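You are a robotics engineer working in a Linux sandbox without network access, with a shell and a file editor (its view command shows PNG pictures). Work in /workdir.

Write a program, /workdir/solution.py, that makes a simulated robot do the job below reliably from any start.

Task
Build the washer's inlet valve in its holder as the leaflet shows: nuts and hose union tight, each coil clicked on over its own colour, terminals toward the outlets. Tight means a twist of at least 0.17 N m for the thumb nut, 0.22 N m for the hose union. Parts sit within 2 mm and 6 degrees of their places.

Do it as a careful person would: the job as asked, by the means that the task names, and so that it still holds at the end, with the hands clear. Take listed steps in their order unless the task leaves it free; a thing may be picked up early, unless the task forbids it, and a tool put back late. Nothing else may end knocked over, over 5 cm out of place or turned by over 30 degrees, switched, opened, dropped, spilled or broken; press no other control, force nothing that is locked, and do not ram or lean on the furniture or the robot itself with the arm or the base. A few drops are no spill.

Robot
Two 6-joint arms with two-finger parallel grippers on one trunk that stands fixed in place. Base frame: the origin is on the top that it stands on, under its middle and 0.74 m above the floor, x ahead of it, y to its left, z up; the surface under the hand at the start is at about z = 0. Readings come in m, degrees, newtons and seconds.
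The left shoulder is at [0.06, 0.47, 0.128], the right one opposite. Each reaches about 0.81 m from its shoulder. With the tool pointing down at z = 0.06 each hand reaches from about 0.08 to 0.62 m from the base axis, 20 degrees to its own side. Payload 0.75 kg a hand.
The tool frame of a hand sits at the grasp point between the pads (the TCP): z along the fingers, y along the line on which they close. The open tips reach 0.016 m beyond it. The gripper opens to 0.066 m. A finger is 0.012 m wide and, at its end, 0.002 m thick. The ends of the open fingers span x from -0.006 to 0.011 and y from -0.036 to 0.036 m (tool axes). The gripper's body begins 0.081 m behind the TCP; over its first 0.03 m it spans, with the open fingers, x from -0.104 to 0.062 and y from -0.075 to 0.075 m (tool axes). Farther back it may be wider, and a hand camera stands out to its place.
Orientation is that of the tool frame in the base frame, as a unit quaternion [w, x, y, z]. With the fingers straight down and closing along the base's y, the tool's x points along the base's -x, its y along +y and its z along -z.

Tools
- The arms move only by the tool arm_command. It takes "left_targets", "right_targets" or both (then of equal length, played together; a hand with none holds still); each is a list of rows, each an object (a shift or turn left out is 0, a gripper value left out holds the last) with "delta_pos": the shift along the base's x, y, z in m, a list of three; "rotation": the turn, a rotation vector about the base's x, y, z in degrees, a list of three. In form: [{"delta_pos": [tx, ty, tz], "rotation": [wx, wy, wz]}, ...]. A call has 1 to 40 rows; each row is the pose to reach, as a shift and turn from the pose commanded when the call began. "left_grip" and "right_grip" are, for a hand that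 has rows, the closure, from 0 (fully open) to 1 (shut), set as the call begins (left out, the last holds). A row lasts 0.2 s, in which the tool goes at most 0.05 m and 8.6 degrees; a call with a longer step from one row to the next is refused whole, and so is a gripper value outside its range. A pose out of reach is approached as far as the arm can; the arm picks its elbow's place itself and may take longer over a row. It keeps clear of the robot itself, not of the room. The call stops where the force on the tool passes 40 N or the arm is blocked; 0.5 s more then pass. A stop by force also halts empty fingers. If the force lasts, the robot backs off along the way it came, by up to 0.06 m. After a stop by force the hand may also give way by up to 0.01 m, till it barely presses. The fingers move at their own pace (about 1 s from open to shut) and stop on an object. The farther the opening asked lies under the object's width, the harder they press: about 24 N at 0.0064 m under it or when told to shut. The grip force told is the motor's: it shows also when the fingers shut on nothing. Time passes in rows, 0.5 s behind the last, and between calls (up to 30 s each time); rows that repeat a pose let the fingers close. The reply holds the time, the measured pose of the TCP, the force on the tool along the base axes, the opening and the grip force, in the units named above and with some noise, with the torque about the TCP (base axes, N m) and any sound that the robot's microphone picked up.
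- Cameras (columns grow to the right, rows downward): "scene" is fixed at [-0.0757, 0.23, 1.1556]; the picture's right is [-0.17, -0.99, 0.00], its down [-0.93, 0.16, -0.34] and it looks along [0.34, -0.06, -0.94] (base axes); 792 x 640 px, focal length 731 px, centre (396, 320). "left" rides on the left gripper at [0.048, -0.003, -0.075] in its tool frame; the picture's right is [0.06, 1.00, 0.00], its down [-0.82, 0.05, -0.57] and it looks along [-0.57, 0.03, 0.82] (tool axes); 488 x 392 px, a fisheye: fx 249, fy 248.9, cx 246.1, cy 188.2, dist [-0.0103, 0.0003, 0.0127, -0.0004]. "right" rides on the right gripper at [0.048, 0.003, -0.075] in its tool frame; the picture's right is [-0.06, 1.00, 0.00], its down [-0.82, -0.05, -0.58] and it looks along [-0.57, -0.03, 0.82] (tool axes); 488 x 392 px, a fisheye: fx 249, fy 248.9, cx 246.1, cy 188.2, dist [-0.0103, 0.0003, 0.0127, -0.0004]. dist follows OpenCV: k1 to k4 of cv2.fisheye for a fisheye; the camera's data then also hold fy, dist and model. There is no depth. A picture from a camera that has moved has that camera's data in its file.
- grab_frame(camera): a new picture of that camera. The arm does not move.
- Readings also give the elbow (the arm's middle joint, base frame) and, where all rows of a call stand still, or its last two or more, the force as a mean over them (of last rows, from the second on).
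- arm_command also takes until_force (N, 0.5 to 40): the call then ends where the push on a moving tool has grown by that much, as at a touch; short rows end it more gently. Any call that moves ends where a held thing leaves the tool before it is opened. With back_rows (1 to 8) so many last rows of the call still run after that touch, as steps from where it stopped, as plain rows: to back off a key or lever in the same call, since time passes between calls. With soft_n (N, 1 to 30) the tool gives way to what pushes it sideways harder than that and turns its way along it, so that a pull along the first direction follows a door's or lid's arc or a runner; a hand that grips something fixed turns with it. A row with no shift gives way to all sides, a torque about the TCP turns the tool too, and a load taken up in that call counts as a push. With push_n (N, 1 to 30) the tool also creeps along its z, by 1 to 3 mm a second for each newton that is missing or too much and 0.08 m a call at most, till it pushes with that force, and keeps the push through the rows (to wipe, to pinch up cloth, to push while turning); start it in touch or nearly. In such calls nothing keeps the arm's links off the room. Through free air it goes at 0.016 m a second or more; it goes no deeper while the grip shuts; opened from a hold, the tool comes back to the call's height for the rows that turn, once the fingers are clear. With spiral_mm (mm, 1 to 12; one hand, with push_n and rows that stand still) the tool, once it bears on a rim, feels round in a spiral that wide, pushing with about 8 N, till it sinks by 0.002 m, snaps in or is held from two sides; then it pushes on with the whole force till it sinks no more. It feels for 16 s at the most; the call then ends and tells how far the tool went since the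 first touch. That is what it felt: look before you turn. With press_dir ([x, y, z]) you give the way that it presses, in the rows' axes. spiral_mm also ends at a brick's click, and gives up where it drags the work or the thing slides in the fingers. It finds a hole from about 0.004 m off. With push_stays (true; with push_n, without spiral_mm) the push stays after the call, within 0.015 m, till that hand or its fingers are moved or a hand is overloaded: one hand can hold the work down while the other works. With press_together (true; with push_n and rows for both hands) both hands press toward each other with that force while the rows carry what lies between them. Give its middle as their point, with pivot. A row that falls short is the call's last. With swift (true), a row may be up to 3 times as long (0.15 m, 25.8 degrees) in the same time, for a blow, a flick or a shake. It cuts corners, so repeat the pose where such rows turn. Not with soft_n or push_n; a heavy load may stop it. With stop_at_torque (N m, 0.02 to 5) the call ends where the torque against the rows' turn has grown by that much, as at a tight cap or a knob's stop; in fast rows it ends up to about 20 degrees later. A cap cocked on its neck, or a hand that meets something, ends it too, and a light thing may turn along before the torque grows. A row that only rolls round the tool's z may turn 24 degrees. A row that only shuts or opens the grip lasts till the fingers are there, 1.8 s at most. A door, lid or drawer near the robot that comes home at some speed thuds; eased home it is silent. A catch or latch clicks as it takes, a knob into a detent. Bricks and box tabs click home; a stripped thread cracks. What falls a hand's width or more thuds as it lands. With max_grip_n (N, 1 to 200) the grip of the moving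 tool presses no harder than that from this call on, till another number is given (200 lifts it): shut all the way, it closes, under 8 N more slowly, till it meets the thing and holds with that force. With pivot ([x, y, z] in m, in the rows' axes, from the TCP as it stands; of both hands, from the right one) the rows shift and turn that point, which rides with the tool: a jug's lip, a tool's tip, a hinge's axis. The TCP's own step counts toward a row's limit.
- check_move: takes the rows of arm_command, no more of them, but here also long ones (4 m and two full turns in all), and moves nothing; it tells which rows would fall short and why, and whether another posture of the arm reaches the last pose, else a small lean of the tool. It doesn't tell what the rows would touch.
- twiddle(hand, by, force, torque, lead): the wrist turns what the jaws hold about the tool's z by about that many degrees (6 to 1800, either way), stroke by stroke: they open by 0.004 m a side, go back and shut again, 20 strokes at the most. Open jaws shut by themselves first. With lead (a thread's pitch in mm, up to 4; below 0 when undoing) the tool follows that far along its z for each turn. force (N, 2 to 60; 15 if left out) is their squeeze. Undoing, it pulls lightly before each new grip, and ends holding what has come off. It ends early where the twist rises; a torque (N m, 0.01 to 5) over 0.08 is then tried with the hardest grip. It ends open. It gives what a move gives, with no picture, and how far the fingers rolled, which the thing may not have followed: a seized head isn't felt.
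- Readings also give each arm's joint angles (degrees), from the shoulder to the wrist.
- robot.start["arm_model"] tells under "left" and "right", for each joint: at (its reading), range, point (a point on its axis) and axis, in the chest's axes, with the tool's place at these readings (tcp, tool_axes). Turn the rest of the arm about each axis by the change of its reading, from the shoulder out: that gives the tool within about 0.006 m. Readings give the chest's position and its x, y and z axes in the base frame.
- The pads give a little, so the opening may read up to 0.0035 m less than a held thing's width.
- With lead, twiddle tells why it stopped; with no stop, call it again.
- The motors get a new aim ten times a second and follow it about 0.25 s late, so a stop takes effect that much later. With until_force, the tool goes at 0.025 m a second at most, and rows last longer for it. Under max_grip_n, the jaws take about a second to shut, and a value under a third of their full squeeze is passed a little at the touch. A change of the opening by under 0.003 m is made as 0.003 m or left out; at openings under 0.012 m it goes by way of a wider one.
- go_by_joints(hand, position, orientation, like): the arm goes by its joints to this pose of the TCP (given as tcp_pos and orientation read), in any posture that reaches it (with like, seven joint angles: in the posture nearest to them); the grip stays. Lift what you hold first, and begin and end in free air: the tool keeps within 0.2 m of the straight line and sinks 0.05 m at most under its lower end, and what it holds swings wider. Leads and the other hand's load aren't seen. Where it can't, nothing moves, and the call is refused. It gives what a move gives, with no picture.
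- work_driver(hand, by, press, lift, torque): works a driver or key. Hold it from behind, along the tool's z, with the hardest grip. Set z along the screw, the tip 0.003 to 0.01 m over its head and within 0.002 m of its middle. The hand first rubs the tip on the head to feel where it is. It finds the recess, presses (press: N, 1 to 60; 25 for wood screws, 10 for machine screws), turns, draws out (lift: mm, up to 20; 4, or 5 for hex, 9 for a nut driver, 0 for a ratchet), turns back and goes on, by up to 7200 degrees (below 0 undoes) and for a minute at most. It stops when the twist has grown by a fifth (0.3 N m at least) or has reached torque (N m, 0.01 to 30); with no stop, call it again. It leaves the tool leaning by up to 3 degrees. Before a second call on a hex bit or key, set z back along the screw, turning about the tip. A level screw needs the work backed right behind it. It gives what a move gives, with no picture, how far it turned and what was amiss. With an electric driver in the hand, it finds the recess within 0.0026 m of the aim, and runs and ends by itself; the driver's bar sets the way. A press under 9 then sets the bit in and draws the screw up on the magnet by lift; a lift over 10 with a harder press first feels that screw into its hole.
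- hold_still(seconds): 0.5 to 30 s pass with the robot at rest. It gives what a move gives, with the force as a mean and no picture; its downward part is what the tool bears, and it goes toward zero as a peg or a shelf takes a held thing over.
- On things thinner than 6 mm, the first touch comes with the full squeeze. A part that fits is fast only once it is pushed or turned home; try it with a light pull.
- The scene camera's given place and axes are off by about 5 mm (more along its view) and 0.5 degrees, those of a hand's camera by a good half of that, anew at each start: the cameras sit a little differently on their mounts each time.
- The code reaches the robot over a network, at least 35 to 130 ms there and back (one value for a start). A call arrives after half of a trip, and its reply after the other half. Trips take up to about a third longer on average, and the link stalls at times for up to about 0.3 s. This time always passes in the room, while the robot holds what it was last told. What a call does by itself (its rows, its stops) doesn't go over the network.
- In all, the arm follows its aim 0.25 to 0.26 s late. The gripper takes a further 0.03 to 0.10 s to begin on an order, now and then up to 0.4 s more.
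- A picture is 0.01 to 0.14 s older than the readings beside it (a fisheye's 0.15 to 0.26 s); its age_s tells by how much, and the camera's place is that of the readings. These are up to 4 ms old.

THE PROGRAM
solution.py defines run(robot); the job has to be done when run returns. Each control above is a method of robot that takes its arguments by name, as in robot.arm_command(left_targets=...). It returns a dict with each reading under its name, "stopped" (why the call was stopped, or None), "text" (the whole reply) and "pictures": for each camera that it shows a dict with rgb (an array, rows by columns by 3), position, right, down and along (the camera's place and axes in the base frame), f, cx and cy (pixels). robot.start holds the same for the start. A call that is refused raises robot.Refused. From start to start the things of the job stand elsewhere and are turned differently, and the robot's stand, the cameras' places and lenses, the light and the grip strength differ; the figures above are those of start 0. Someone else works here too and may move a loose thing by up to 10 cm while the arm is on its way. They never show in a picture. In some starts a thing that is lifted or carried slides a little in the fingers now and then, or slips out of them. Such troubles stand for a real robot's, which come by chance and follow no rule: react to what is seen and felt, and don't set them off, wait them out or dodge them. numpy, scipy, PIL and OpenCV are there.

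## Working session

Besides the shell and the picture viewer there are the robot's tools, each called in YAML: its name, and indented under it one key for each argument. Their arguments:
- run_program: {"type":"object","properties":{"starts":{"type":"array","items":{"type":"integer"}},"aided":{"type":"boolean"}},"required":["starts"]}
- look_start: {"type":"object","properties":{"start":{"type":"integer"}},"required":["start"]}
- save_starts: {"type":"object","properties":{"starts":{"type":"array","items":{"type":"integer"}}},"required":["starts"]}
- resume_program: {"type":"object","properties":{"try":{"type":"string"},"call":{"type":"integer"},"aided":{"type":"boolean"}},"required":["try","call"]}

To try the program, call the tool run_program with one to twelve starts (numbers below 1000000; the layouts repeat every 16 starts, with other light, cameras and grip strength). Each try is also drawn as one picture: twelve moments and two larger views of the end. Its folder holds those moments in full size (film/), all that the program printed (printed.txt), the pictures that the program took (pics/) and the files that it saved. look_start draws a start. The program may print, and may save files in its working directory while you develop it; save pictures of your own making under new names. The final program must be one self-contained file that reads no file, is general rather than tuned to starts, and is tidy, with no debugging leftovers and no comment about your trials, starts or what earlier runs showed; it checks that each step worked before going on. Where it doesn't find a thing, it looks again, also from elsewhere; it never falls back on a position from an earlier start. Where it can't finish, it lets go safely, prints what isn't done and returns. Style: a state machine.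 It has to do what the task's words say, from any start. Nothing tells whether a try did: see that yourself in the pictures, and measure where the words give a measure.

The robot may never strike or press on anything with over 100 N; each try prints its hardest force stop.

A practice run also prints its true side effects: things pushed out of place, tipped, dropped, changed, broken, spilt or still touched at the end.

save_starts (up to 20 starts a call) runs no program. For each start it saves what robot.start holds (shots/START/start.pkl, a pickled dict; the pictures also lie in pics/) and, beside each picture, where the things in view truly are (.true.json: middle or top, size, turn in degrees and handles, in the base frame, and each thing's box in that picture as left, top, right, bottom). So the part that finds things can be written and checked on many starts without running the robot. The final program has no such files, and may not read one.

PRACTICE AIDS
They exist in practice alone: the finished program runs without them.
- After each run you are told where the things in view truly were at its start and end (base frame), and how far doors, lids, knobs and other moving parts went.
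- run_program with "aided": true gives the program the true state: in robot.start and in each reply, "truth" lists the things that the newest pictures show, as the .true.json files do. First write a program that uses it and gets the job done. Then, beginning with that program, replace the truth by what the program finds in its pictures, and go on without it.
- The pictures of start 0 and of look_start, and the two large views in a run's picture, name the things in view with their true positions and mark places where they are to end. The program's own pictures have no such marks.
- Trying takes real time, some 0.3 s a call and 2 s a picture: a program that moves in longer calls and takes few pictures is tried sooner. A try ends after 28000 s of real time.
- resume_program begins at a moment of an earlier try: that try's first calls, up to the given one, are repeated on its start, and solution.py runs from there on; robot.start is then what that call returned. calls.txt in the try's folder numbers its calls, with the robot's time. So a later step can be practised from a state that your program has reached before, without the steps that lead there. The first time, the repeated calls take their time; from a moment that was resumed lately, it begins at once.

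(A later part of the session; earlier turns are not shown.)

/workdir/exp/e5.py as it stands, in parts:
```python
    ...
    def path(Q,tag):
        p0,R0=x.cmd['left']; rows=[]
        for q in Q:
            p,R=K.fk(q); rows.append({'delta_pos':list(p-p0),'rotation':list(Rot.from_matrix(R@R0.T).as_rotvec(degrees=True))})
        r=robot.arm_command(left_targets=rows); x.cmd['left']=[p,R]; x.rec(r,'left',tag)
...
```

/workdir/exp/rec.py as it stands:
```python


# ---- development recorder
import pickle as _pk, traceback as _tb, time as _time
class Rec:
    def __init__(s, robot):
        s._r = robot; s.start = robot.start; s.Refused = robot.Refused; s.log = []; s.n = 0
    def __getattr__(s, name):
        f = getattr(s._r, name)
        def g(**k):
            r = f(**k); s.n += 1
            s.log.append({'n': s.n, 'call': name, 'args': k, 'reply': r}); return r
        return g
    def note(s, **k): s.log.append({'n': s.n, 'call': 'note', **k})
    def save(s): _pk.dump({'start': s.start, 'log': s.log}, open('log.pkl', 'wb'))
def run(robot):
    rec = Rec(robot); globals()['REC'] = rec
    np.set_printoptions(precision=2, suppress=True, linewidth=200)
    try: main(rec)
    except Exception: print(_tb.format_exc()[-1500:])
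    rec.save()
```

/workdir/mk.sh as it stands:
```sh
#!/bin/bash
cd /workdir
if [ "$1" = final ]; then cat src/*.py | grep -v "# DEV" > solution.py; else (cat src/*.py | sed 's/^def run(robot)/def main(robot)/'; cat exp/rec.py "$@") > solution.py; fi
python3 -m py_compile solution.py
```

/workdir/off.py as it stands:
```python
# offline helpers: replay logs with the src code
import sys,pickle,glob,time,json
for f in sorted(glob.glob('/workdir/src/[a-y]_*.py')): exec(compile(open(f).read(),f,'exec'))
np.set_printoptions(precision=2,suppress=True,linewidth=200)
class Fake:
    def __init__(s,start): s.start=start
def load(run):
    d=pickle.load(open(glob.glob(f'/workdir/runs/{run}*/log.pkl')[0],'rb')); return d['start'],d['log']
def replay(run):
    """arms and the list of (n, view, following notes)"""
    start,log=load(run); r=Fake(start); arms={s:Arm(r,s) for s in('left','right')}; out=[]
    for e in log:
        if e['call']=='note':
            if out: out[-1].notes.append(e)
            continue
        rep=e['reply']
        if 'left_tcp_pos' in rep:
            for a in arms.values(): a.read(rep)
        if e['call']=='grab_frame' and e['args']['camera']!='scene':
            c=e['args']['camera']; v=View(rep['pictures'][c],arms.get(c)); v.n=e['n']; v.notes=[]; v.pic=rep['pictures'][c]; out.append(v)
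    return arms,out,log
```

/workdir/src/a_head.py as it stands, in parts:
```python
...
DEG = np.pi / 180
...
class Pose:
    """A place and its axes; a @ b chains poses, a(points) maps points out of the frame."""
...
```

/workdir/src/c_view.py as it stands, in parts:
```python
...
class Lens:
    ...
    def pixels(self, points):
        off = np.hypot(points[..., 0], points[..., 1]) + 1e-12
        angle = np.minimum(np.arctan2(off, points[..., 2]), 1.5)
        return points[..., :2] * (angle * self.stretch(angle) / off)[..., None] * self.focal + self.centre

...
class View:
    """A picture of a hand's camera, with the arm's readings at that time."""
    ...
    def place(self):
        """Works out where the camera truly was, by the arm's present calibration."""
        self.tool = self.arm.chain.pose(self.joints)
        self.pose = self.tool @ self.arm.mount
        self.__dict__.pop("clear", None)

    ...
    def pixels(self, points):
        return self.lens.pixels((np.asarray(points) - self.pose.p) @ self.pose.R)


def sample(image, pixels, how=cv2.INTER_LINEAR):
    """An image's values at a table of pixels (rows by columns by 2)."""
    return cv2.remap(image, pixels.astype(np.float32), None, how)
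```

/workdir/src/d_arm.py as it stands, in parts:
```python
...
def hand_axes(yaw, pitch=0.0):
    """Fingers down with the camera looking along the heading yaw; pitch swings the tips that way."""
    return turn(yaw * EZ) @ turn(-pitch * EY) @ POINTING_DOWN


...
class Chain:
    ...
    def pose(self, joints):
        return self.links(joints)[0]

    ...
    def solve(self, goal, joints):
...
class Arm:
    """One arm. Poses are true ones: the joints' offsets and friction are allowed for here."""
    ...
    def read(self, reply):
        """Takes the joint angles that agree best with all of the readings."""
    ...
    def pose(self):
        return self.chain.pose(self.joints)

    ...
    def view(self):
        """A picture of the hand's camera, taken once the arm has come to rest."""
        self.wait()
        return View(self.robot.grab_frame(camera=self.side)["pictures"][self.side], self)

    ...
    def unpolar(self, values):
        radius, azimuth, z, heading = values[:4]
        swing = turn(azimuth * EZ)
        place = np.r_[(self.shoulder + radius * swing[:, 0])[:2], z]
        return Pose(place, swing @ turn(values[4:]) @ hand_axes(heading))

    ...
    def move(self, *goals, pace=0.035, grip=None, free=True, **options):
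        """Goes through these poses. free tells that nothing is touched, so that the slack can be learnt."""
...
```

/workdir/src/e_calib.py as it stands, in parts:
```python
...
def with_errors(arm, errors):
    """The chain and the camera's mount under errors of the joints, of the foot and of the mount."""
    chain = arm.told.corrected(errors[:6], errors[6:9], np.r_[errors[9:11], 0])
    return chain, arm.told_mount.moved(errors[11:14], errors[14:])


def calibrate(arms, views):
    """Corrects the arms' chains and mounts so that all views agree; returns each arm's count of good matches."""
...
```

View /workdir/v/m.png

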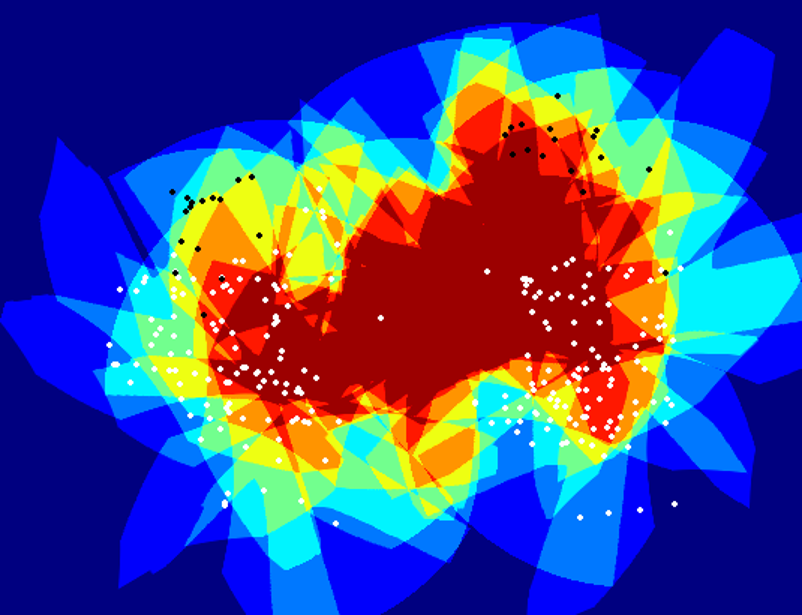

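```bash
cd /workdir && cat > t.py <<'EOF'
from off import *
from PIL import Image,ImageDraw
a1,V1,_=replay('010'); v0=V1[0]
x,y=np.meshgrid(np.arange(.7,-.12,-.01),np.arange(.62,-.45,-.01),indexing='ij'); G=np.stack([x,y,0*x+.015],-1)
W={'left':0*x,'right':0*x}; T=[]
for s in range(16):
  seen=set()
  for c in('scene','left','right'):
    for t in json.load(open(f'shots/{s}/pics/000_{c}.true.json'))['things']:
        if tuple(t['centre']) in seen: continue
        seen.add(tuple(t['centre'])); T.append(t)
        d=np.hypot(x-t['centre'][0],y-t['centre'][1]); k='left' if t['name'] in('diaphragm','guide tube','inlet strainer','valve body') else 'right'; r=.08 if t['name'] in('valve body','clamp plate') else .03
        W[k]=np.maximum(W[k],1.*(d<r)+.3*(d<r+.06))
hold=(x>.09)&(x<.39)&(y>-.09)&(y<.23); W['left']=np.maximum(W['left'],hold*1.); W['right']=np.maximum(W['right'],hold*(y<.12)*.7)
body=np.array([(a,b,c) for a in(-.104,0,.07) for b in(-.075,.075) for c in(-.081,-.16)]+[(0,0,0)])
tot=0*x; res={}
for side,sg in(('left',-1),('right',1)):
    A=a1[side]; A.joints=A.chain.start.copy(); v=View(v0.pic,A); v.opening=.066; C=[]
    for r in(.2,.25,.3,.35,.4,.45,.5):
     for az in range(0,116,15):
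      for z in(.1,.14):
       for hd in(-120,-80,-40,0,40,80,120):
        for pitch in(-20,0,25):
            a=sg*az*DEG; g=Pose((.06+r*np.cos(a),-sg*.47+r*np.sin(a),z),hand_axes(a+hd*DEG,pitch*DEG)); B=g(body)
            if ((B[:,0]>.385)&(B[:,1]>.12)).any() or np.hypot(B[:,0],B[:,1]).min()<.1 or np.hypot(*g.p[:2])<.17 or np.hypot(B[:,0]-.06,B[:,1]+sg*.47).min()<.11: continue
            try: q=A.chain.solve(g,np.array([-a,0,100*DEG,0,70*DEG,hd*DEG]))
            except OutOfReach: continue
            if not 45*DEG<q[2]<145*DEG or abs(q[3])>50*DEG or q[4]>115*DEG or abs(q[5])>150*DEG: continue
            v.pose=g@A.mount; d=np.linalg.norm(G-v.pose.p,axis=2); C.append(((r,az*sg,z,hd,pitch),sample(v.clear,v.pixels(G))*np.clip((.38-d)/.12,0,1)))
    c=0*x; ch=[]; f=lambda c:(W[side]*(1-np.exp(-c/1.6))).sum()
    for k in range(15): b=max(C,key=lambda t:f(c+t[1])); ch.append(b); c=c+b[1]
    for it in range(2):
        for k in range(15):
            c=c-ch[k][1]; ch[k]=max([t for t in C if all(t[0]!=u[0] for j,u in enumerate(ch) if j!=k)],key=lambda t:f(c+t[1])); c=c+ch[k][1]
    print(side,sorted([b[0] for b in ch],key=lambda t:(abs(t[1]),t[3]))); tot+=c
im=Image.fromarray(cv2.applyColorMap((np.clip(tot,0,8)*31).astype(np.uint8),cv2.COLORMAP_JET)[...,::-1].copy()).resize((x.shape[1]*6,x.shape[0]*6)); d=ImageDraw.Draw(im)
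for t in T:
    u,v=(.625-t['centre'][1])*600,(.705-t['centre'][0])*600; d.ellipse([u-1.5,v-1.5,u+1.5,v+1.5],fill='white' if t['name'] not in('valve body','clamp plate') else 'black')
im.save('v/m.png')
EOF
time python3 t.py
```

```text
left [(0.25, -15, 0.14, -120, -20), (0.25, -15, 0.14, -80, -20), (0.25, -15, 0.14, 120, -20), (0.25, -30, 0.14, -80, -20), (0.25, -30, 0.14, 120, -20), (0.3, -45, 0.14, -40, -20), (0.35, -45, 0.1, 40, 25), (0.5, -60, 0.14, -120, -20), (0.4, -60, 0.14, -40, -20), (0.45, -60, 0.14, 0, -20), (0.4, -60, 0.1, 80, -20), (0.3, -75, 0.14, -120, -20), (0.5, -75, 0.14, 80, -20), (0.25, -90, 0.14, 40, -20), (0.2, -105, 0.14, 40, -20)]
right [(0.45, 30, 0.1, 0, -20), (0.5, 30, 0.1, 40, -20), (0.5, 45, 0.14, -120, -20), (0.45, 45, 0.1, -40, -20), (0.5, 45, 0.1, -40, -20), (0.45, 45, 0.1, 0, -20), (0.45, 45, 0.14, 40, -20), (0.5, 45, 0.1, 40, -20), (0.4, 75, 0.14, -120, -20), (0.3, 75, 0.14, -120, -20), (0.45, 75, 0.14, -120, -20), (0.5, 75, 0.14, -80, -20), (0.2, 75, 0.14, -80, -20), (0.3, 75, 0.14, 0, -20), (0.25, 75, 0.14, 0, -20)]
real	0m8.212s
user	0m8.286s
sys	0m0.086s
```

View /workdir/v/m.png

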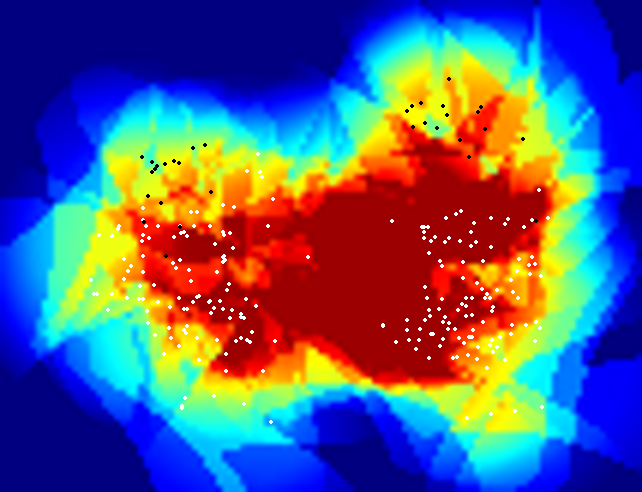

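```bash
cd /workdir && cat > exp/e10.py <<'EOF'
SURVEY = {
    "left": [(.45, -60, .14, 0, -20), (.5, -60, .14, -120, -20), (.4, -60, .14, -40, -20), (.4, -60, .1, 80, -20), (.5, -75, .14, 80, -20),
             (.45, -70, .08, 40, 0), (.3, -75, .14, -120, -20), (.3, -80, .09, 0, 25), (.25, -90, .14, 40, -20), (.2, -105, .14, 40, -20),
             (.25, -60, .09, -60, 0), (.35, -45, .1, 40, 25), (.3, -45, .14, -40, -20), (.25, -30, .14, -80, -20), (.25, -15, .14, -120, -20),
             (.25, -15, .14, -80, -20), (.25, -15, .14, 120, -20), (.25, -30, .14, 120, -20)],
    "right": [(.45, 45, .14, 40, -20), (.5, 45, .1, 40, -20), (.5, 30, .1, 40, -20), (.4, 30, .09, 40, 25), (.45, 30, .1, 0, -20),
              (.45, 45, .1, 0, -20), (.5, 45, .1, -40, -20), (.5, 45, .14, -120, -20), (.55, 60, .09, 0, 25), (.5, 75, .14, -80, -20),
              (.45, 75, .14, -120, -20), (.3, 75, .14, -120, -20), (.2, 75, .14, -80, -20), (.25, 75, .14, 0, -20), (.32, 80, .14, 0, -20),
              (.35, 55, .09, 60, 0), (.3, 35, .12, -40, 0)]}
def main(robot):
    L,R=Arm(robot,'left'),Arm(robot,'right')
    def P(a,r,az,z,hd,pitch): return a.unpolar([r,az*DEG,z,hd*DEG,0,-pitch*DEG*0,0]) if 0 else Pose(np.r_[a.shoulder[:2]+r*np.array([np.cos(az*DEG),np.sin(az*DEG)]),z],hand_axes((az+hd)*DEG,pitch*DEG))
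    R.move(P(R,.26,20,.2,0,0))
    for a,b in((L,R),(R,L)):
        a.read(b.reply)
        for p in SURVEY[a.side]:
            try: a.move(P(a,*p))
            except Trouble as e: print(p,e,a.reply['text'][-900:] if 0 else [l for l in a.reply['text'].split('\n') if 'reach' in l]); continue
            a.view(); robot.note(kind='cal',side=a.side,p=p)
        a.move(P(a,.24,-35 if a is L else 20,.2,0,0))
    robot.grab_frame(camera='scene')
EOF
./mk.sh exp/e10.py
```

```text
(no output)
```

run_program:
  starts: [17,18,19,20,22,23,24,26,27,28,30,31]

```text
start 17: the program ran to its end; ended at 199 s after 110 calls; force stops 0; side effects: none; picture: runs/012_start17/film.png
truly, at the start (base frame, m): valve body middle [0.459, 0.303, 0.024], turned -87.0 degrees; diaphragm middle [0.278, 0.252, 0.008], turned -128.0 degrees; plunger middle [0.124, -0.069, 0.02], turned -84.0 degrees; guide tube middle [0.363, 0.253, 0.021], turned -96.0 degrees; diaphragm middle [0.207, 0.215, 0.008], turned -105.0 degrees; plunger middle [0.128, -0.109, 0.02], turned -84.0 degrees; guide tube middle [0.352, 0.307, 0.021], turned -86.0 degrees; diaphragm middle [0.146, 0.367, 0.008], turned -70.0 degrees; plunger middle [0.133, -0.148, 0.02], turned -84.0 degrees; guide tube middle [0.338, 0.386, 0.021], turned -91.0 degrees; clamp plate middle [0.491, -0.103, 0.016], turned -88.0 degrees; inlet strainer middle [0.215, 0.439, 0.014], turned -122.0 degrees; seal ring middle [0.138, -0.195, 0.025], turned -84.0 degrees; red coil middle [0.277, -0.262, 0.013], turned -107.0 degrees; yellow coil middle [0.284, -0.09, 0.013], turned -109.0 degrees; green coil middle [0.233, -0.17, 0.013], turned -69.0 degrees
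truly, at the end (base frame, m): valve body middle [0.459, 0.303, 0.024], turned -87.0 degrees; diaphragm middle [0.278, 0.252, 0.008], turned -128.0 degrees; plunger middle [0.124, -0.069, 0.02], turned -84.0 degrees; guide tube middle [0.363, 0.253, 0.021], turned -96.0 degrees; diaphragm middle [0.207, 0.215, 0.008], turned -105.0 degrees; plunger middle [0.128, -0.109, 0.02], turned -84.0 degrees; guide tube middle [0.352, 0.307, 0.021], turned -86.0 degrees; diaphragm middle [0.146, 0.367, 0.008], turned -70.0 degrees; plunger middle [0.133, -0.148, 0.02], turned -84.0 degrees; guide tube middle [0.338, 0.386, 0.021], turned -91.0 degrees; clamp plate middle [0.491, -0.103, 0.016], turned -88.0 degrees; inlet strainer middle [0.215, 0.439, 0.014], turned -122.0 degrees; seal ring middle [0.138, -0.195, 0.025], turned -84.0 degrees; red coil middle [0.277, -0.262, 0.013], turned -107.0 degrees; yellow coil middle [0.284, -0.09, 0.013], turned -109.0 degrees; green coil middle [0.233, -0.17, 0.013], turned -69.0 degrees

start 18: the program ran to its end; ended at 198 s after 110 calls; force stops 0; side effects: none; picture: runs/012_start18/film.png
truly, at the start (base frame, m): valve body middle [0.418, 0.372, 0.024], turned -90.0 degrees; diaphragm middle [0.19, 0.253, 0.008], turned -72.0 degrees; plunger middle [0.207, -0.112, 0.02], turned -89.0 degrees; guide tube middle [0.418, 0.191, 0.021], turned -103.0 degrees; diaphragm middle [0.299, 0.267, 0.008], turned -71.0 degrees; plunger middle [0.208, -0.152, 0.02], turned -89.0 degrees; guide tube middle [0.319, 0.318, 0.021], turned -64.0 degrees; diaphragm middle [0.159, 0.344, 0.008], turned -108.0 degrees; plunger middle [0.208, -0.192, 0.02], turned -89.0 degrees; guide tube middle [0.304,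 0.388, 0.021], turned -79.0 degrees; clamp plate middle [0.573, -0.123, 0.016], turned -98.0 degrees; inlet strainer middle [0.215, 0.464, 0.014], turned -115.0 degrees; seal ring middle [0.209, -0.239, 0.025], turned -89.0 degrees; red coil middle [0.34, -0.221, 0.013], turned -84.0 degrees; yellow coil middle [0.319, -0.082, 0.013], turned -74.0 degrees; green coil middle [0.334, -0.165, 0.013], turned -100.0 degrees
truly, at the end (base frame, m): valve body middle [0.418, 0.372, 0.024], turned -90.0 degrees; diaphragm middle [0.19, 0.253, 0.008], turned -72.0 degrees; plunger middle [0.207, -0.112, 0.02], turned -89.0 degrees; guide tube middle [0.418, 0.191, 0.021], turned -103.0 degrees; diaphragm middle [0.299, 0.267, 0.008], turned -71.0 degrees; plunger middle [0.208, -0.152, 0.02], turned -89.0 degrees; guide tube middle [0.319, 0.318, 0.021], turned -64.0 degrees; diaphragm middle [0.159, 0.344, 0.008], turned -108.0 degrees; plunger middle [0.208, -0.192, 0.02], turned -89.0 degrees; guide tube middle [0.304, 0.388, 0.021], turned -79.0 degrees; clamp plate middle [0.573, -0.123, 0.016], turned -98.0 degrees; inlet strainer middle [0.215, 0.464, 0.014], turned -115.0 degrees; seal ring middle [0.209, -0.239, 0.025], turned -89.0 degrees; red coil middle [0.34, -0.221, 0.013], turned -84.0 degrees; yellow coil middle [0.319, -0.082, 0.013], turned -74.0 degrees; green coil middle [0.334, -0.165, 0.013], turned -100.0 degrees

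start 19: the program ran to its end; ended at 195 s after 110 calls; force stops 0; side effects: none; picture: runs/012_start19/film.png
truly, at the start (base frame, m): valve body middle [0.432, 0.35, 0.024], turned -92.0 degrees; diaphragm middle [0.188, 0.238, 0.008], turned -79.0 degrees; plunger middle [0.19, -0.106, 0.02], turned -77.0 degrees; guide tube middle [0.317, 0.241, 0.021], turned -87.0 degrees; diaphragm middle [0.232, 0.244, 0.008], turned -67.0 degrees; plunger middle [0.199, -0.145, 0.02], turned -77.0 degrees; guide tube middle [0.202, 0.304, 0.021], turned -109.0 degrees; diaphragm middle [0.278, 0.387, 0.008], turned -78.0 degrees; plunger middle [0.208, -0.184, 0.02], turned -77.0 degrees; guide tube middle [0.329, 0.325, 0.021], turned -92.0 degrees; clamp plate middle [0.473, -0.246, 0.016], turned -88.0 degrees; inlet strainer middle [0.128, 0.327, 0.014], turned -54.0 degrees; seal ring middle [0.219, -0.23, 0.025], turned -77.0 degrees; red coil middle [0.326, -0.248, 0.013], turned -104.0 degrees; yellow coil middle [0.31, -0.1, 0.013], turned -114.0 degrees; green coil middle [0.318, -0.16, 0.013], turned -107.0 degrees
truly, at the end (base frame, m): valve body middle [0.432, 0.35, 0.024], turned -92.0 degrees; diaphragm middle [0.188, 0.238, 0.008], turned -79.0 degrees; plunger middle [0.19, -0.106, 0.02], turned -77.0 degrees; guide tube middle [0.317, 0.241, 0.021], turned -87.0 degrees; diaphragm middle [0.232, 0.244, 0.008], turned -67.0 degrees; plunger middle [0.199, -0.145, 0.02], turned -77.0 degrees; guide tube middle [0.202, 0.304, 0.021], turned -109.0 degrees; diaphragm middle [0.278, 0.387, 0.008], turned -78.0 degrees; plunger middle [0.208, -0.184, 0.02], turned -77.0 degrees; guide tube middle [0.329, 0.325, 0.021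], turned -92.0 degrees; clamp plate middle [0.473, -0.246, 0.016], turned -88.0 degrees; inlet strainer middle [0.128, 0.327, 0.014], turned -54.0 degrees; seal ring middle [0.219, -0.23, 0.025], turned -77.0 degrees; red coil middle [0.326, -0.248, 0.013], turned -104.0 degrees; yellow coil middle [0.31, -0.1, 0.013], turned -114.0 degrees; green coil middle [0.318, -0.16, 0.013], turned -107.0 degrees

start 20: the program ran to its end; ended at 206 s after 110 calls; force stops 0; side effects: none; picture: runs/012_start20/film.png
truly, at the start (base frame, m): valve body middle [0.378, 0.378, 0.024], turned -83.0 degrees; diaphragm middle [0.203, 0.258, 0.008], turned -112.0 degrees; plunger middle [0.11, -0.136, 0.02], turned -65.0 degrees; guide tube middle [0.373, 0.17, 0.021], turned -112.0 degrees; diaphragm middle [0.138, 0.214, 0.008], turned -63.0 degrees; plunger middle [0.127, -0.172, 0.02], turned -65.0 degrees; guide tube middle [0.142, 0.297, 0.021], turned -99.0 degrees; diaphragm middle [0.271, 0.25, 0.008], turned -67.0 degrees; plunger middle [0.144, -0.208, 0.02], turned -65.0 degrees; guide tube middle [0.261, 0.407, 0.021], turned -111.0 degrees; clamp plate middle [0.518, -0.172, 0.016], turned -103.0 degrees; inlet strainer middle [0.271, 0.325, 0.014], turned -94.0 degrees; seal ring middle [0.164, -0.251, 0.025], turned -65.0 degrees; red coil middle [0.265, -0.266, 0.013], turned -67.0 degrees; yellow coil middle [0.27, -0.108, 0.013], turned -96.0 degrees; green coil middle [0.301, -0.169, 0.013], turned -85.0 degrees
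truly, at the end (base frame, m): valve body middle [0.378, 0.378, 0.024], turned -83.0 degrees; diaphragm middle [0.203, 0.258, 0.008], turned -112.0 degrees; plunger middle [0.11, -0.136, 0.02], turned -65.0 degrees; guide tube middle [0.373, 0.17, 0.021], turned -112.0 degrees; diaphragm middle [0.138, 0.214, 0.008], turned -63.0 degrees; plunger middle [0.127, -0.172, 0.02], turned -65.0 degrees; guide tube middle [0.142, 0.297, 0.021], turned -99.0 degrees; diaphragm middle [0.271, 0.25, 0.008], turned -67.0 degrees; plunger middle [0.144, -0.208, 0.02], turned -65.0 degrees; guide tube middle [0.261, 0.407, 0.021], turned -111.0 degrees; clamp plate middle [0.518, -0.172, 0.016], turned -103.0 degrees; inlet strainer middle [0.271, 0.325, 0.014], turned -94.0 degrees; seal ring middle [0.164, -0.251, 0.025], turned -65.0 degrees; red coil middle [0.265, -0.266, 0.013], turned -67.0 degrees; yellow coil middle [0.27, -0.108, 0.013], turned -96.0 degrees; green coil middle [0.301, -0.169, 0.013], turned -85.0 degrees

start 22: the program ran to its end; ended at 201 s after 110 calls; force stops 0; side effects: none; picture: runs/012_start22/film.png
truly, at the start (base frame, m): valve body middle [0.367, 0.356, 0.024], turned -92.0 degrees; diaphragm middle [0.135, 0.209, 0.008], turned -64.0 degrees; plunger middle [0.208, -0.162, 0.02], turned -124.0 degrees; guide tube middle [0.139, 0.263, 0.021], turned -97.0 degrees; diaphragm middle [0.204, 0.275, 0.008], turned -65.0 degrees; plunger middle [0.186, -0.195, 0.02], turned -124.0 degrees; guide tube middle [0.267, 0.336, 0.021], turned -100.0 degrees; diaphragm middle [0.276, 0.253, 0.008], turned -74.0 degrees; plunger middle [0.163, -0.228, 0.02], turned -124.0 degrees; guide tube middle [0.251,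 0.387, 0.021], turned -93.0 degrees; clamp plate middle [0.528, -0.113, 0.016], turned -52.0 degrees; inlet strainer middle [0.239, 0.474, 0.014], turned -55.0 degrees; seal ring middle [0.136, -0.267, 0.025], turned -124.0 degrees; red coil middle [0.273, -0.24, 0.013], turned -86.0 degrees; yellow coil middle [0.226, -0.083, 0.013], turned -68.0 degrees; green coil middle [0.304, -0.142, 0.013], turned -81.0 degrees
truly, at the end (base frame, m): valve body middle [0.367, 0.356, 0.024], turned -92.0 degrees; diaphragm middle [0.135, 0.209, 0.008], turned -64.0 degrees; plunger middle [0.208, -0.162, 0.02], turned -124.0 degrees; guide tube middle [0.139, 0.263, 0.021], turned -97.0 degrees; diaphragm middle [0.204, 0.275, 0.008], turned -65.0 degrees; plunger middle [0.186, -0.195, 0.02], turned -124.0 degrees; guide tube middle [0.267, 0.336, 0.021], turned -100.0 degrees; diaphragm middle [0.276, 0.253, 0.008], turned -74.0 degrees; plunger middle [0.163, -0.228, 0.02], turned -124.0 degrees; guide tube middle [0.251, 0.387, 0.021], turned -93.0 degrees; clamp plate middle [0.528, -0.113, 0.016], turned -52.0 degrees; inlet strainer middle [0.239, 0.474, 0.014], turned -55.0 degrees; seal ring middle [0.136, -0.267, 0.025], turned -124.0 degrees; red coil middle [0.273, -0.24, 0.013], turned -86.0 degrees; yellow coil middle [0.226, -0.083, 0.013], turned -68.0 degrees; green coil middle [0.304, -0.142, 0.013], turned -81.0 degrees

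start 23: the program ran to its end; ended at 196 s after 110 calls; force stops 0; side effects: none; picture: runs/012_start23/film.png
truly, at the start (base frame, m): valve body middle [0.385, 0.274, 0.024], turned -76.0 degrees; diaphragm middle [0.141, 0.224, 0.008], turned -120.0 degrees; plunger middle [0.138, -0.057, 0.02], turned -76.0 degrees; guide tube middle [0.251, 0.264, 0.021], turned -93.0 degrees; diaphragm middle [0.105, 0.293, 0.008], turned -123.0 degrees; plunger middle [0.148, -0.096, 0.02], turned -76.0 degrees; guide tube middle [0.259, 0.332, 0.021], turned -80.0 degrees; diaphragm middle [0.187, 0.38, 0.008], turned -70.0 degrees; plunger middle [0.157, -0.134, 0.02], turned -76.0 degrees; guide tube middle [0.253, 0.412, 0.021], turned -85.0 degrees; clamp plate middle [0.49, -0.183, 0.016], turned -88.0 degrees; inlet strainer middle [0.115, 0.352, 0.014], turned -91.0 degrees; seal ring middle [0.168, -0.18, 0.025], turned -76.0 degrees; red coil middle [0.253, -0.237, 0.013], turned -100.0 degrees; yellow coil middle [0.301, -0.116, 0.013], turned -106.0 degrees; green coil middle [0.27, -0.18, 0.013], turned -93.0 degrees
truly, at the end (base frame, m): valve body middle [0.385, 0.274, 0.024], turned -76.0 degrees; diaphragm middle [0.141, 0.224, 0.008], turned -120.0 degrees; plunger middle [0.138, -0.057, 0.02], turned -76.0 degrees; guide tube middle [0.251, 0.264, 0.021], turned -93.0 degrees; diaphragm middle [0.105, 0.293, 0.008], turned -123.0 degrees; plunger middle [0.148, -0.096, 0.02], turned -76.0 degrees; guide tube middle [0.259, 0.332, 0.021], turned -80.0 degrees; diaphragm middle [0.187, 0.38, 0.008], turned -70.0 degrees; plunger middle [0.157, -0.134, 0.02], turned -76.0 degrees; guide tube middle [0.253, 0.412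, 0.021], turned -85.0 degrees; clamp plate middle [0.49, -0.183, 0.016], turned -88.0 degrees; inlet strainer middle [0.115, 0.352, 0.014], turned -91.0 degrees; seal ring middle [0.168, -0.18, 0.025], turned -76.0 degrees; red coil middle [0.253, -0.237, 0.013], turned -100.0 degrees; yellow coil middle [0.301, -0.116, 0.013], turned -106.0 degrees; green coil middle [0.27, -0.18, 0.013], turned -93.0 degrees

start 24: the program ran to its end; ended at 194 s after 110 calls; force stops 0; side effects: none; picture: runs/012_start24/film.png
truly, at the start (base frame, m): valve body middle [0.464, 0.284, 0.024], turned -94.0 degrees; diaphragm middle [0.175, 0.218, 0.008], turned -98.0 degrees; plunger middle [0.156, -0.075, 0.02], turned -73.0 degrees; guide tube middle [0.36, 0.235, 0.021], turned -75.0 degrees; diaphragm middle [0.236, 0.306, 0.008], turned -91.0 degrees; plunger middle [0.168, -0.113, 0.02], turned -73.0 degrees; guide tube middle [0.317, 0.323, 0.021], turned -77.0 degrees; diaphragm middle [0.191, 0.268, 0.008], turned -124.0 degrees; plunger middle [0.179, -0.151, 0.02], turned -73.0 degrees; guide tube middle [0.359, 0.387, 0.021], turned -102.0 degrees; clamp plate middle [0.534, -0.076, 0.016], turned -76.0 degrees; inlet strainer middle [0.189, 0.445, 0.014], turned -104.0 degrees; seal ring middle [0.193, -0.196, 0.025], turned -73.0 degrees; red coil middle [0.261, -0.111, 0.013], turned -86.0 degrees; yellow coil middle [0.327, -0.082, 0.013], turned -65.0 degrees; green coil middle [0.353, -0.144, 0.013], turned -115.0 degrees
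truly, at the end (base frame, m): valve body middle [0.464, 0.284, 0.024], turned -94.0 degrees; diaphragm middle [0.175, 0.218, 0.008], turned -98.0 degrees; plunger middle [0.156, -0.075, 0.02], turned -73.0 degrees; guide tube middle [0.36, 0.235, 0.021], turned -75.0 degrees; diaphragm middle [0.236, 0.306, 0.008], turned -91.0 degrees; plunger middle [0.168, -0.113, 0.02], turned -73.0 degrees; guide tube middle [0.317, 0.323, 0.021], turned -77.0 degrees; diaphragm middle [0.191, 0.268, 0.008], turned -124.0 degrees; plunger middle [0.179, -0.151, 0.02], turned -73.0 degrees; guide tube middle [0.359, 0.387, 0.021], turned -102.0 degrees; clamp plate middle [0.534, -0.076, 0.016], turned -76.0 degrees; inlet strainer middle [0.189, 0.445, 0.014], turned -104.0 degrees; seal ring middle [0.193, -0.196, 0.025], turned -73.0 degrees; red coil middle [0.261, -0.111, 0.013], turned -86.0 degrees; yellow coil middle [0.327, -0.082, 0.013], turned -65.0 degrees; green coil middle [0.353, -0.144, 0.013], turned -115.0 degrees

start 26: the program ran to its end; ended at 196 s after 110 calls; force stops 0; side effects: none; picture: runs/012_start26/film.png
truly, at the start (base frame, m): valve body middle [0.327, 0.325, 0.024], turned -97.0 degrees; diaphragm middle [0.137, 0.231, 0.008], turned -76.0 degrees; plunger middle [0.113, -0.155, 0.02], turned -64.0 degrees; guide tube middle [0.328, 0.178, 0.021], turned -121.0 degrees; diaphragm middle [0.086, 0.248, 0.008], turned -119.0 degrees; plunger middle [0.13, -0.191, 0.02], turned -64.0 degrees; guide tube middle [0.208, 0.326, 0.021], turned -99.0 degrees; diaphragm middle [0.183, 0.274, 0.008], turned -103.0 degrees; plunger middle [0.148, -0.227, 0.02], turned -64.0 degrees; guide tube middle [0.209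, 0.414, 0.021], turned -71.0 degrees; clamp plate middle [0.443, -0.157, 0.016], turned -95.0 degrees; inlet strainer middle [0.025, 0.321, 0.014], turned -54.0 degrees; seal ring middle [0.168, -0.269, 0.025], turned -64.0 degrees; red coil middle [0.248, -0.259, 0.013], turned -76.0 degrees; yellow coil middle [0.337, -0.029, 0.013], turned -120.0 degrees; green coil middle [0.242, -0.146, 0.013], turned -75.0 degrees
truly, at the end (base frame, m): valve body middle [0.327, 0.325, 0.024], turned -97.0 degrees; diaphragm middle [0.137, 0.231, 0.008], turned -76.0 degrees; plunger middle [0.113, -0.155, 0.02], turned -64.0 degrees; guide tube middle [0.328, 0.178, 0.021], turned -121.0 degrees; diaphragm middle [0.086, 0.248, 0.008], turned -119.0 degrees; plunger middle [0.13, -0.191, 0.02], turned -64.0 degrees; guide tube middle [0.208, 0.326, 0.021], turned -99.0 degrees; diaphragm middle [0.183, 0.274, 0.008], turned -103.0 degrees; plunger middle [0.148, -0.227, 0.02], turned -64.0 degrees; guide tube middle [0.209, 0.414, 0.021], turned -71.0 degrees; clamp plate middle [0.443, -0.157, 0.016], turned -95.0 degrees; inlet strainer middle [0.025, 0.321, 0.014], turned -54.0 degrees; seal ring middle [0.168, -0.269, 0.025], turned -64.0 degrees; red coil middle [0.248, -0.259, 0.013], turned -76.0 degrees; yellow coil middle [0.337, -0.029, 0.013], turned -120.0 degrees; green coil middle [0.242, -0.146, 0.013], turned -75.0 degrees

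start 27: the program ran to its end; ended at 194 s after 110 calls; force stops 0; side effects: none; picture: runs/012_start27/film.png
truly, at the start (base frame, m): valve body middle [0.279, 0.349, 0.024], turned -99.0 degrees; diaphragm middle [0.001, 0.173, 0.008], turned -82.0 degrees; plunger middle [0.009, -0.154, 0.02], turned -82.0 degrees; guide tube middle [0.276, 0.112, 0.021], turned -98.0 degrees; diaphragm middle [0.032, 0.218, 0.008], turned -112.0 degrees; plunger middle [0.015, -0.193, 0.02], turned -82.0 degrees; guide tube middle [0.151, 0.205, 0.021], turned -86.0 degrees; diaphragm middle [0.042, 0.316, 0.008], turned -80.0 degrees; plunger middle [0.02, -0.233, 0.02], turned -82.0 degrees; guide tube middle [0.045, 0.268, 0.021], turned -106.0 degrees; clamp plate middle [0.336, -0.268, 0.016], turned -69.0 degrees; inlet strainer middle [0.162, 0.314, 0.014], turned -102.0 degrees; seal ring middle [0.027, -0.279, 0.025], turned -82.0 degrees; red coil middle [0.159, -0.275, 0.013], turned -122.0 degrees; yellow coil middle [0.155, -0.163, 0.013], turned -105.0 degrees; green coil middle [0.092, -0.186, 0.013], turned -83.0 degrees
truly, at the end (base frame, m): valve body middle [0.279, 0.349, 0.024], turned -99.0 degrees; diaphragm middle [0.001, 0.173, 0.008], turned -82.0 degrees; plunger middle [0.009, -0.154, 0.02], turned -82.0 degrees; guide tube middle [0.285, 0.186, 0.021], turned -98.0 degrees; diaphragm middle [0.032, 0.218, 0.008], turned -112.0 degrees; plunger middle [0.015, -0.193, 0.02], turned -82.0 degrees; guide tube middle [0.151, 0.205, 0.021], turned -86.0 degrees; diaphragm middle [0.042, 0.316, 0.008], turned -80.0 degrees; plunger middle [0.02, -0.233, 0.02], turned -82.0 degrees; guide tube middle [0.045, 0.268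, 0.021], turned -106.0 degrees; clamp plate middle [0.336, -0.268, 0.016], turned -69.0 degrees; inlet strainer middle [0.162, 0.314, 0.014], turned -102.0 degrees; seal ring middle [0.027, -0.279, 0.025], turned -82.0 degrees; red coil middle [0.159, -0.275, 0.013], turned -122.0 degrees; yellow coil middle [0.155, -0.163, 0.013], turned -105.0 degrees; green coil middle [0.092, -0.186, 0.013], turned -83.0 degrees

start 28: the program ran to its end; ended at 199 s after 110 calls; force stops 0; side effects: none; picture: runs/012_start28/film.png
truly, at the start (base frame, m): valve body middle [0.429, 0.364, 0.024], turned -98.0 degrees; diaphragm middle [0.182, 0.223, 0.008], turned -83.0 degrees; plunger middle [0.176, -0.117, 0.02], turned -61.0 degrees; guide tube middle [0.448, 0.195, 0.021], turned -65.0 degrees; diaphragm middle [0.255, 0.31, 0.008], turned -110.0 degrees; plunger middle [0.195, -0.151, 0.02], turned -61.0 degrees; guide tube middle [0.202, 0.277, 0.021], turned -117.0 degrees; diaphragm middle [0.273, 0.419, 0.008], turned -59.0 degrees; plunger middle [0.215, -0.186, 0.02], turned -61.0 degrees; guide tube middle [0.324, 0.428, 0.021], turned -90.0 degrees; clamp plate middle [0.5, -0.083, 0.016], turned -80.0 degrees; inlet strainer middle [0.202, 0.361, 0.014], turned -119.0 degrees; seal ring middle [0.238, -0.227, 0.025], turned -61.0 degrees; red coil middle [0.389, -0.274, 0.013], turned -72.0 degrees; yellow coil middle [0.308, -0.124, 0.013], turned -86.0 degrees; green coil middle [0.332, -0.216, 0.013], turned -103.0 degrees
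truly, at the end (base frame, m): valve body middle [0.429, 0.364, 0.024], turned -98.0 degrees; diaphragm middle [0.182, 0.223, 0.008], turned -83.0 degrees; plunger middle [0.176, -0.117, 0.02], turned -61.0 degrees; guide tube middle [0.448, 0.195, 0.021], turned -65.0 degrees; diaphragm middle [0.255, 0.31, 0.008], turned -110.0 degrees; plunger middle [0.195, -0.151, 0.02], turned -61.0 degrees; guide tube middle [0.202, 0.277, 0.021], turned -117.0 degrees; diaphragm middle [0.273, 0.419, 0.008], turned -59.0 degrees; plunger middle [0.215, -0.186, 0.02], turned -61.0 degrees; guide tube middle [0.324, 0.428, 0.021], turned -90.0 degrees; clamp plate middle [0.5, -0.083, 0.016], turned -80.0 degrees; inlet strainer middle [0.202, 0.361, 0.014], turned -119.0 degrees; seal ring middle [0.238, -0.227, 0.025], turned -61.0 degrees; red coil middle [0.389, -0.274, 0.013], turned -72.0 degrees; yellow coil middle [0.308, -0.124, 0.013], turned -86.0 degrees; green coil middle [0.332, -0.216, 0.013], turned -103.0 degrees

start 30: the program ran to its end; ended at 200 s after 110 calls; force stops 0; side effects: none; picture: runs/012_start30/film.png
truly, at the start (base frame, m): valve body middle [0.335, 0.385, 0.024], turned -89.0 degrees; diaphragm middle [0.115, 0.249, 0.008], turned -116.0 degrees; plunger middle [0.109, -0.09, 0.02], turned -92.0 degrees; guide tube middle [0.292, 0.236, 0.021], turned -81.0 degrees; diaphragm middle [0.087, 0.187, 0.008], turned -116.0 degrees; plunger middle [0.108, -0.13, 0.02], turned -92.0 degrees; guide tube middle [0.21, 0.297, 0.021], turned -75.0 degrees; diaphragm middle [0.142, 0.34, 0.008], turned -81.0 degrees; plunger middle [0.106, -0.17, 0.02], turned -92.0 degrees; guide tube middle [0.206, 0.394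, 0.021], turned -70.0 degrees; clamp plate middle [0.471, -0.141, 0.016], turned -79.0 degrees; inlet strainer middle [0.029, 0.321, 0.014], turned -121.0 degrees; seal ring middle [0.105, -0.217, 0.025], turned -92.0 degrees; red coil middle [0.245, -0.277, 0.013], turned -69.0 degrees; yellow coil middle [0.209, -0.086, 0.013], turned -63.0 degrees; green coil middle [0.18, -0.161, 0.013], turned -109.0 degrees
truly, at the end (base frame, m): valve body middle [0.335, 0.385, 0.024], turned -89.0 degrees; diaphragm middle [0.115, 0.249, 0.008], turned -116.0 degrees; plunger middle [0.109, -0.09, 0.02], turned -92.0 degrees; guide tube middle [0.292, 0.236, 0.021], turned -81.0 degrees; diaphragm middle [0.087, 0.187, 0.008], turned -116.0 degrees; plunger middle [0.108, -0.13, 0.02], turned -92.0 degrees; guide tube middle [0.21, 0.297, 0.021], turned -75.0 degrees; diaphragm middle [0.142, 0.34, 0.008], turned -81.0 degrees; plunger middle [0.106, -0.17, 0.02], turned -92.0 degrees; guide tube middle [0.206, 0.394, 0.021], turned -70.0 degrees; clamp plate middle [0.471, -0.141, 0.016], turned -79.0 degrees; inlet strainer middle [0.029, 0.321, 0.014], turned -121.0 degrees; seal ring middle [0.105, -0.217, 0.025], turned -92.0 degrees; red coil middle [0.245, -0.277, 0.013], turned -69.0 degrees; yellow coil middle [0.209, -0.086, 0.013], turned -63.0 degrees; green coil middle [0.18, -0.161, 0.013], turned -109.0 degrees

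start 31: the program ran to its end; ended at 199 s after 110 calls; force stops 0; side effects: none; picture: runs/012_start31/film.png
truly, at the start (base frame, m): valve body middle [0.433, 0.327, 0.024], turned -89.0 degrees; diaphragm middle [0.175, 0.241, 0.008], turned -53.0 degrees; plunger middle [0.135, -0.035, 0.02], turned -86.0 degrees; guide tube middle [0.319, 0.254, 0.021], turned -87.0 degrees; diaphragm middle [0.15, 0.315, 0.008], turned -74.0 degrees; plunger middle [0.138, -0.074, 0.02], turned -86.0 degrees; guide tube middle [0.31, 0.335, 0.021], turned -80.0 degrees; diaphragm middle [0.221, 0.246, 0.008], turned -92.0 degrees; plunger middle [0.14, -0.114, 0.02], turned -86.0 degrees; guide tube middle [0.206, 0.386, 0.021], turned -104.0 degrees; clamp plate middle [0.529, -0.061, 0.016], turned -66.0 degrees; inlet strainer middle [0.311, 0.438, 0.014], turned -115.0 degrees; seal ring middle [0.143, -0.161, 0.025], turned -86.0 degrees; red coil middle [0.222, -0.204, 0.013], turned -120.0 degrees; yellow coil middle [0.269, -0.146, 0.013], turned -75.0 degrees; green coil middle [0.309, -0.081, 0.013], turned -66.0 degrees
truly, at the end (base frame, m): valve body middle [0.433, 0.327, 0.024], turned -89.0 degrees; diaphragm middle [0.175, 0.241, 0.008], turned -53.0 degrees; plunger middle [0.135, -0.035, 0.02], turned -86.0 degrees; guide tube middle [0.319, 0.254, 0.021], turned -87.0 degrees; diaphragm middle [0.15, 0.315, 0.008], turned -74.0 degrees; plunger middle [0.138, -0.074, 0.02], turned -86.0 degrees; guide tube middle [0.31, 0.335, 0.021], turned -80.0 degrees; diaphragm middle [0.221, 0.246, 0.008], turned -92.0 degrees; plunger middle [0.14, -0.114, 0.02], turned -86.0 degrees; guide tube middle [0.206, 0.386, 0.021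], turned -104.0 degrees; clamp plate middle [0.529, -0.061, 0.016], turned -66.0 degrees; inlet strainer middle [0.311, 0.438, 0.014], turned -115.0 degrees; seal ring middle [0.143, -0.161, 0.025], turned -86.0 degrees; red coil middle [0.222, -0.204, 0.013], turned -120.0 degrees; yellow coil middle [0.269, -0.146, 0.013], turned -75.0 degrees; green coil middle [0.309, -0.081, 0.013], turned -66.0 degrees
```

```bash
cd /workdir
cat > sv.py <<'EOF'
from off import *
import os
from PIL import Image,ImageDraw
STARTS=[17,18,19,20,22,23,24,26,27,28,30,31]
def survey(s):
    arms,V,log=replay(f'012_start{s}'); A=[arms['left'],arms['right']]; f=f'/workdir/v/cal{s}.pkl'
    if os.path.exists(f):
        for a,e in zip(A,pickle.load(open(f,'rb'))): a.chain,a.mount=with_errors(a,e)
        for v in V: v.place()
    else:
        n=calibrate(A,V); e,w,size=calibrate.info; pickle.dump(e,open(f,'wb'))
        print(s,n,'%.2f'%np.median(size),*[f'| {np.degrees(y[:6])} {np.degrees(y[9:11])} {y[11:14]*1000}' for y in e])
    return A,V
def truth(s):
    T={}
    for c in('scene','left','right'):
        for t in json.load(open(f'/workdir/shots/{s%16}/pics/000_{c}.true.json'))['things']: T[tuple(t['centre'])]=t
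    return list(T.values())
def sheet(ims,cols,out='/workdir/v/m.png'):
    w=max(i.width for i in ims);h=max(i.height for i in ims); W=Image.new('RGB',(w*cols,h*((len(ims)+cols-1)//cols)))
    for k,i in enumerate(ims): W.paste(i,((k%cols)*w,(k//cols)*h))
    W.save(out)
EOF
cat > t.py <<'EOF'
from sv import *
np.set_printoptions(precision=1)
x,y=np.meshgrid(np.arange(.7,-.1,-.002),np.arange(.62,-.38,-.002),indexing='ij'); G=np.stack([x,y,0*x+.008],-1); ims=[]
for s in STARTS:
    A,V=survey(s); S=[]
    for v in V:
        px=v.pixels(G); w=sample(v.clear,px)*(np.linalg.norm(G-v.pose.p,axis=2)<.42); im=sample(v.image,px); im[w<.9]=np.nan; S.append(im)
    import warnings; warnings.simplefilter('ignore')
    ims.append(Image.fromarray(np.nan_to_num(np.nanmedian(S,0)).astype(np.uint8)))
sheet(ims,3)
EOF
time python3 t.py
```

```text
17 [966, 844] 0.18 | [-0.4  0.2 -0.7  0.  -1.6  2.8] [-0.1 -0. ] [-3.  -2.9 -2.9] | [ 0.8 -0.1 -0.4 -2.  -3.4 -1.1] [-0.1  0.3] [-0.1 -2.1 -1.3]
18 [1069, 894] 0.18 | [ 0.9  0.4 -0.4 -2.5  0.  -0.4] [ 0.  -0.1] [-0.  -1.3 -1.3] | [ 0.4 -0.3 -0.  -1.4 -0.2 -2.6] [-0.1  0.2] [ 0.1  0.9 -6.4]
19 [981, 862] 0.23 | [-0.  -0.2  0.1 -0.   1.7 -0.8] [-0.1  0.2] [-1.4  0.   0.7] | [-0.3 -0.3  0.   1.6  1.   1. ] [0.1 0.2] [ 2.7 -1.8 -4.6]
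20 [138, 715] 0.17 | [-0.7 -0.1  0.1  1.4  2.4  0.8] [ 0. -0.] [1.1 1.1 3. ] | [ 1.1 -0.6  0.  -2.6  0.4  2.6] [-0.3  0.5] [-0.2  1.9 -2.1]
22 [759, 913] 0.16 | [ 0.3  0.3 -0.2  0.4 -0.9  3.4] [-0.  -0.2] [ 1.   0.9 -2.7] | [ 0.6  0.3 -0.1 -3.   0.4 -2.1] [-0.2 -0.2] [-1.2  1.  -5.8]
23 [868, 995] 0.21 | [-0.  -0.1  0.4 -1.1  0.9 -1.8] [-0. -0.] [-0.7 -1.   3.4] | [-1.  -0.   0.2  3.9 -0.4 -3.1] [ 0.2 -0.1] [ 3.3 -0.3 -3.5]
24 [150, 961] 0.16 | [-0.   0.1 -0.2  0.3 -0.2 -4.8] [ 0.1 -0.1] [-2.1  0.1  0.8] | [ 1.1 -0.  -0.  -4.   0.   2.4] [-0.2 -0. ] [-0.4  2.5 -5.9]
26 [663, 941] 0.17 | [-0.4  0.  -0.1  0.1  0.8 -5. ] [-0.   0.1] [-1.3  0.2  1. ] | [ 0.6  0.4  0.  -0.6 -1.2  2.5] [-0.  -0.4] [ 0.7 -0.5 -0.4]
27 [685, 962] 0.20 | [-1.1  0.1  0.2  0.9  0.1 -0.4] [-0.1 -0.1] [-1.3  2.3  4.2] | [-0.1 -0.1 -0.1  2.3 -3.  -1.3] [0.1 0. ] [ 0.3 -0.3 -4. ]
28 [982, 796] 0.16 | [-0.8  0.2 -0.4  2.1 -1.  -1.5] [-0.2  0. ] [-0.8  1.7  0.2] | [ 0.2  0.  -0.2 -0.6 -1.1 -1.7] [-0.1  0. ] [ 2.7  0.8 -1.8]
30 [598, 1053] 0.20 | [-0.7 -0.4 -0.3  2.5 -0.6  1.9] [-0.2  0.4] [ 0.6 -0.7 -2. ] | [ 0.4  0.1 -0.5 -1.2 -0.2 -0. ] [-0.1  0. ] [ 3.  -0.3 -1.4]
31 [884, 912] 0.18 | [ 0.3  0.1 -0.6  0.8 -1.1 -1.1] [-0.1  0.1] [-0.4  0.2 -4.4] | [-1.4  0.3  0.6  3.  -0.5 -1.8] [ 0.2 -0.7] [-3.   1.7  0.9]
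real	1m55.537s
user	1m57.252s
sys	0m5.835s
```

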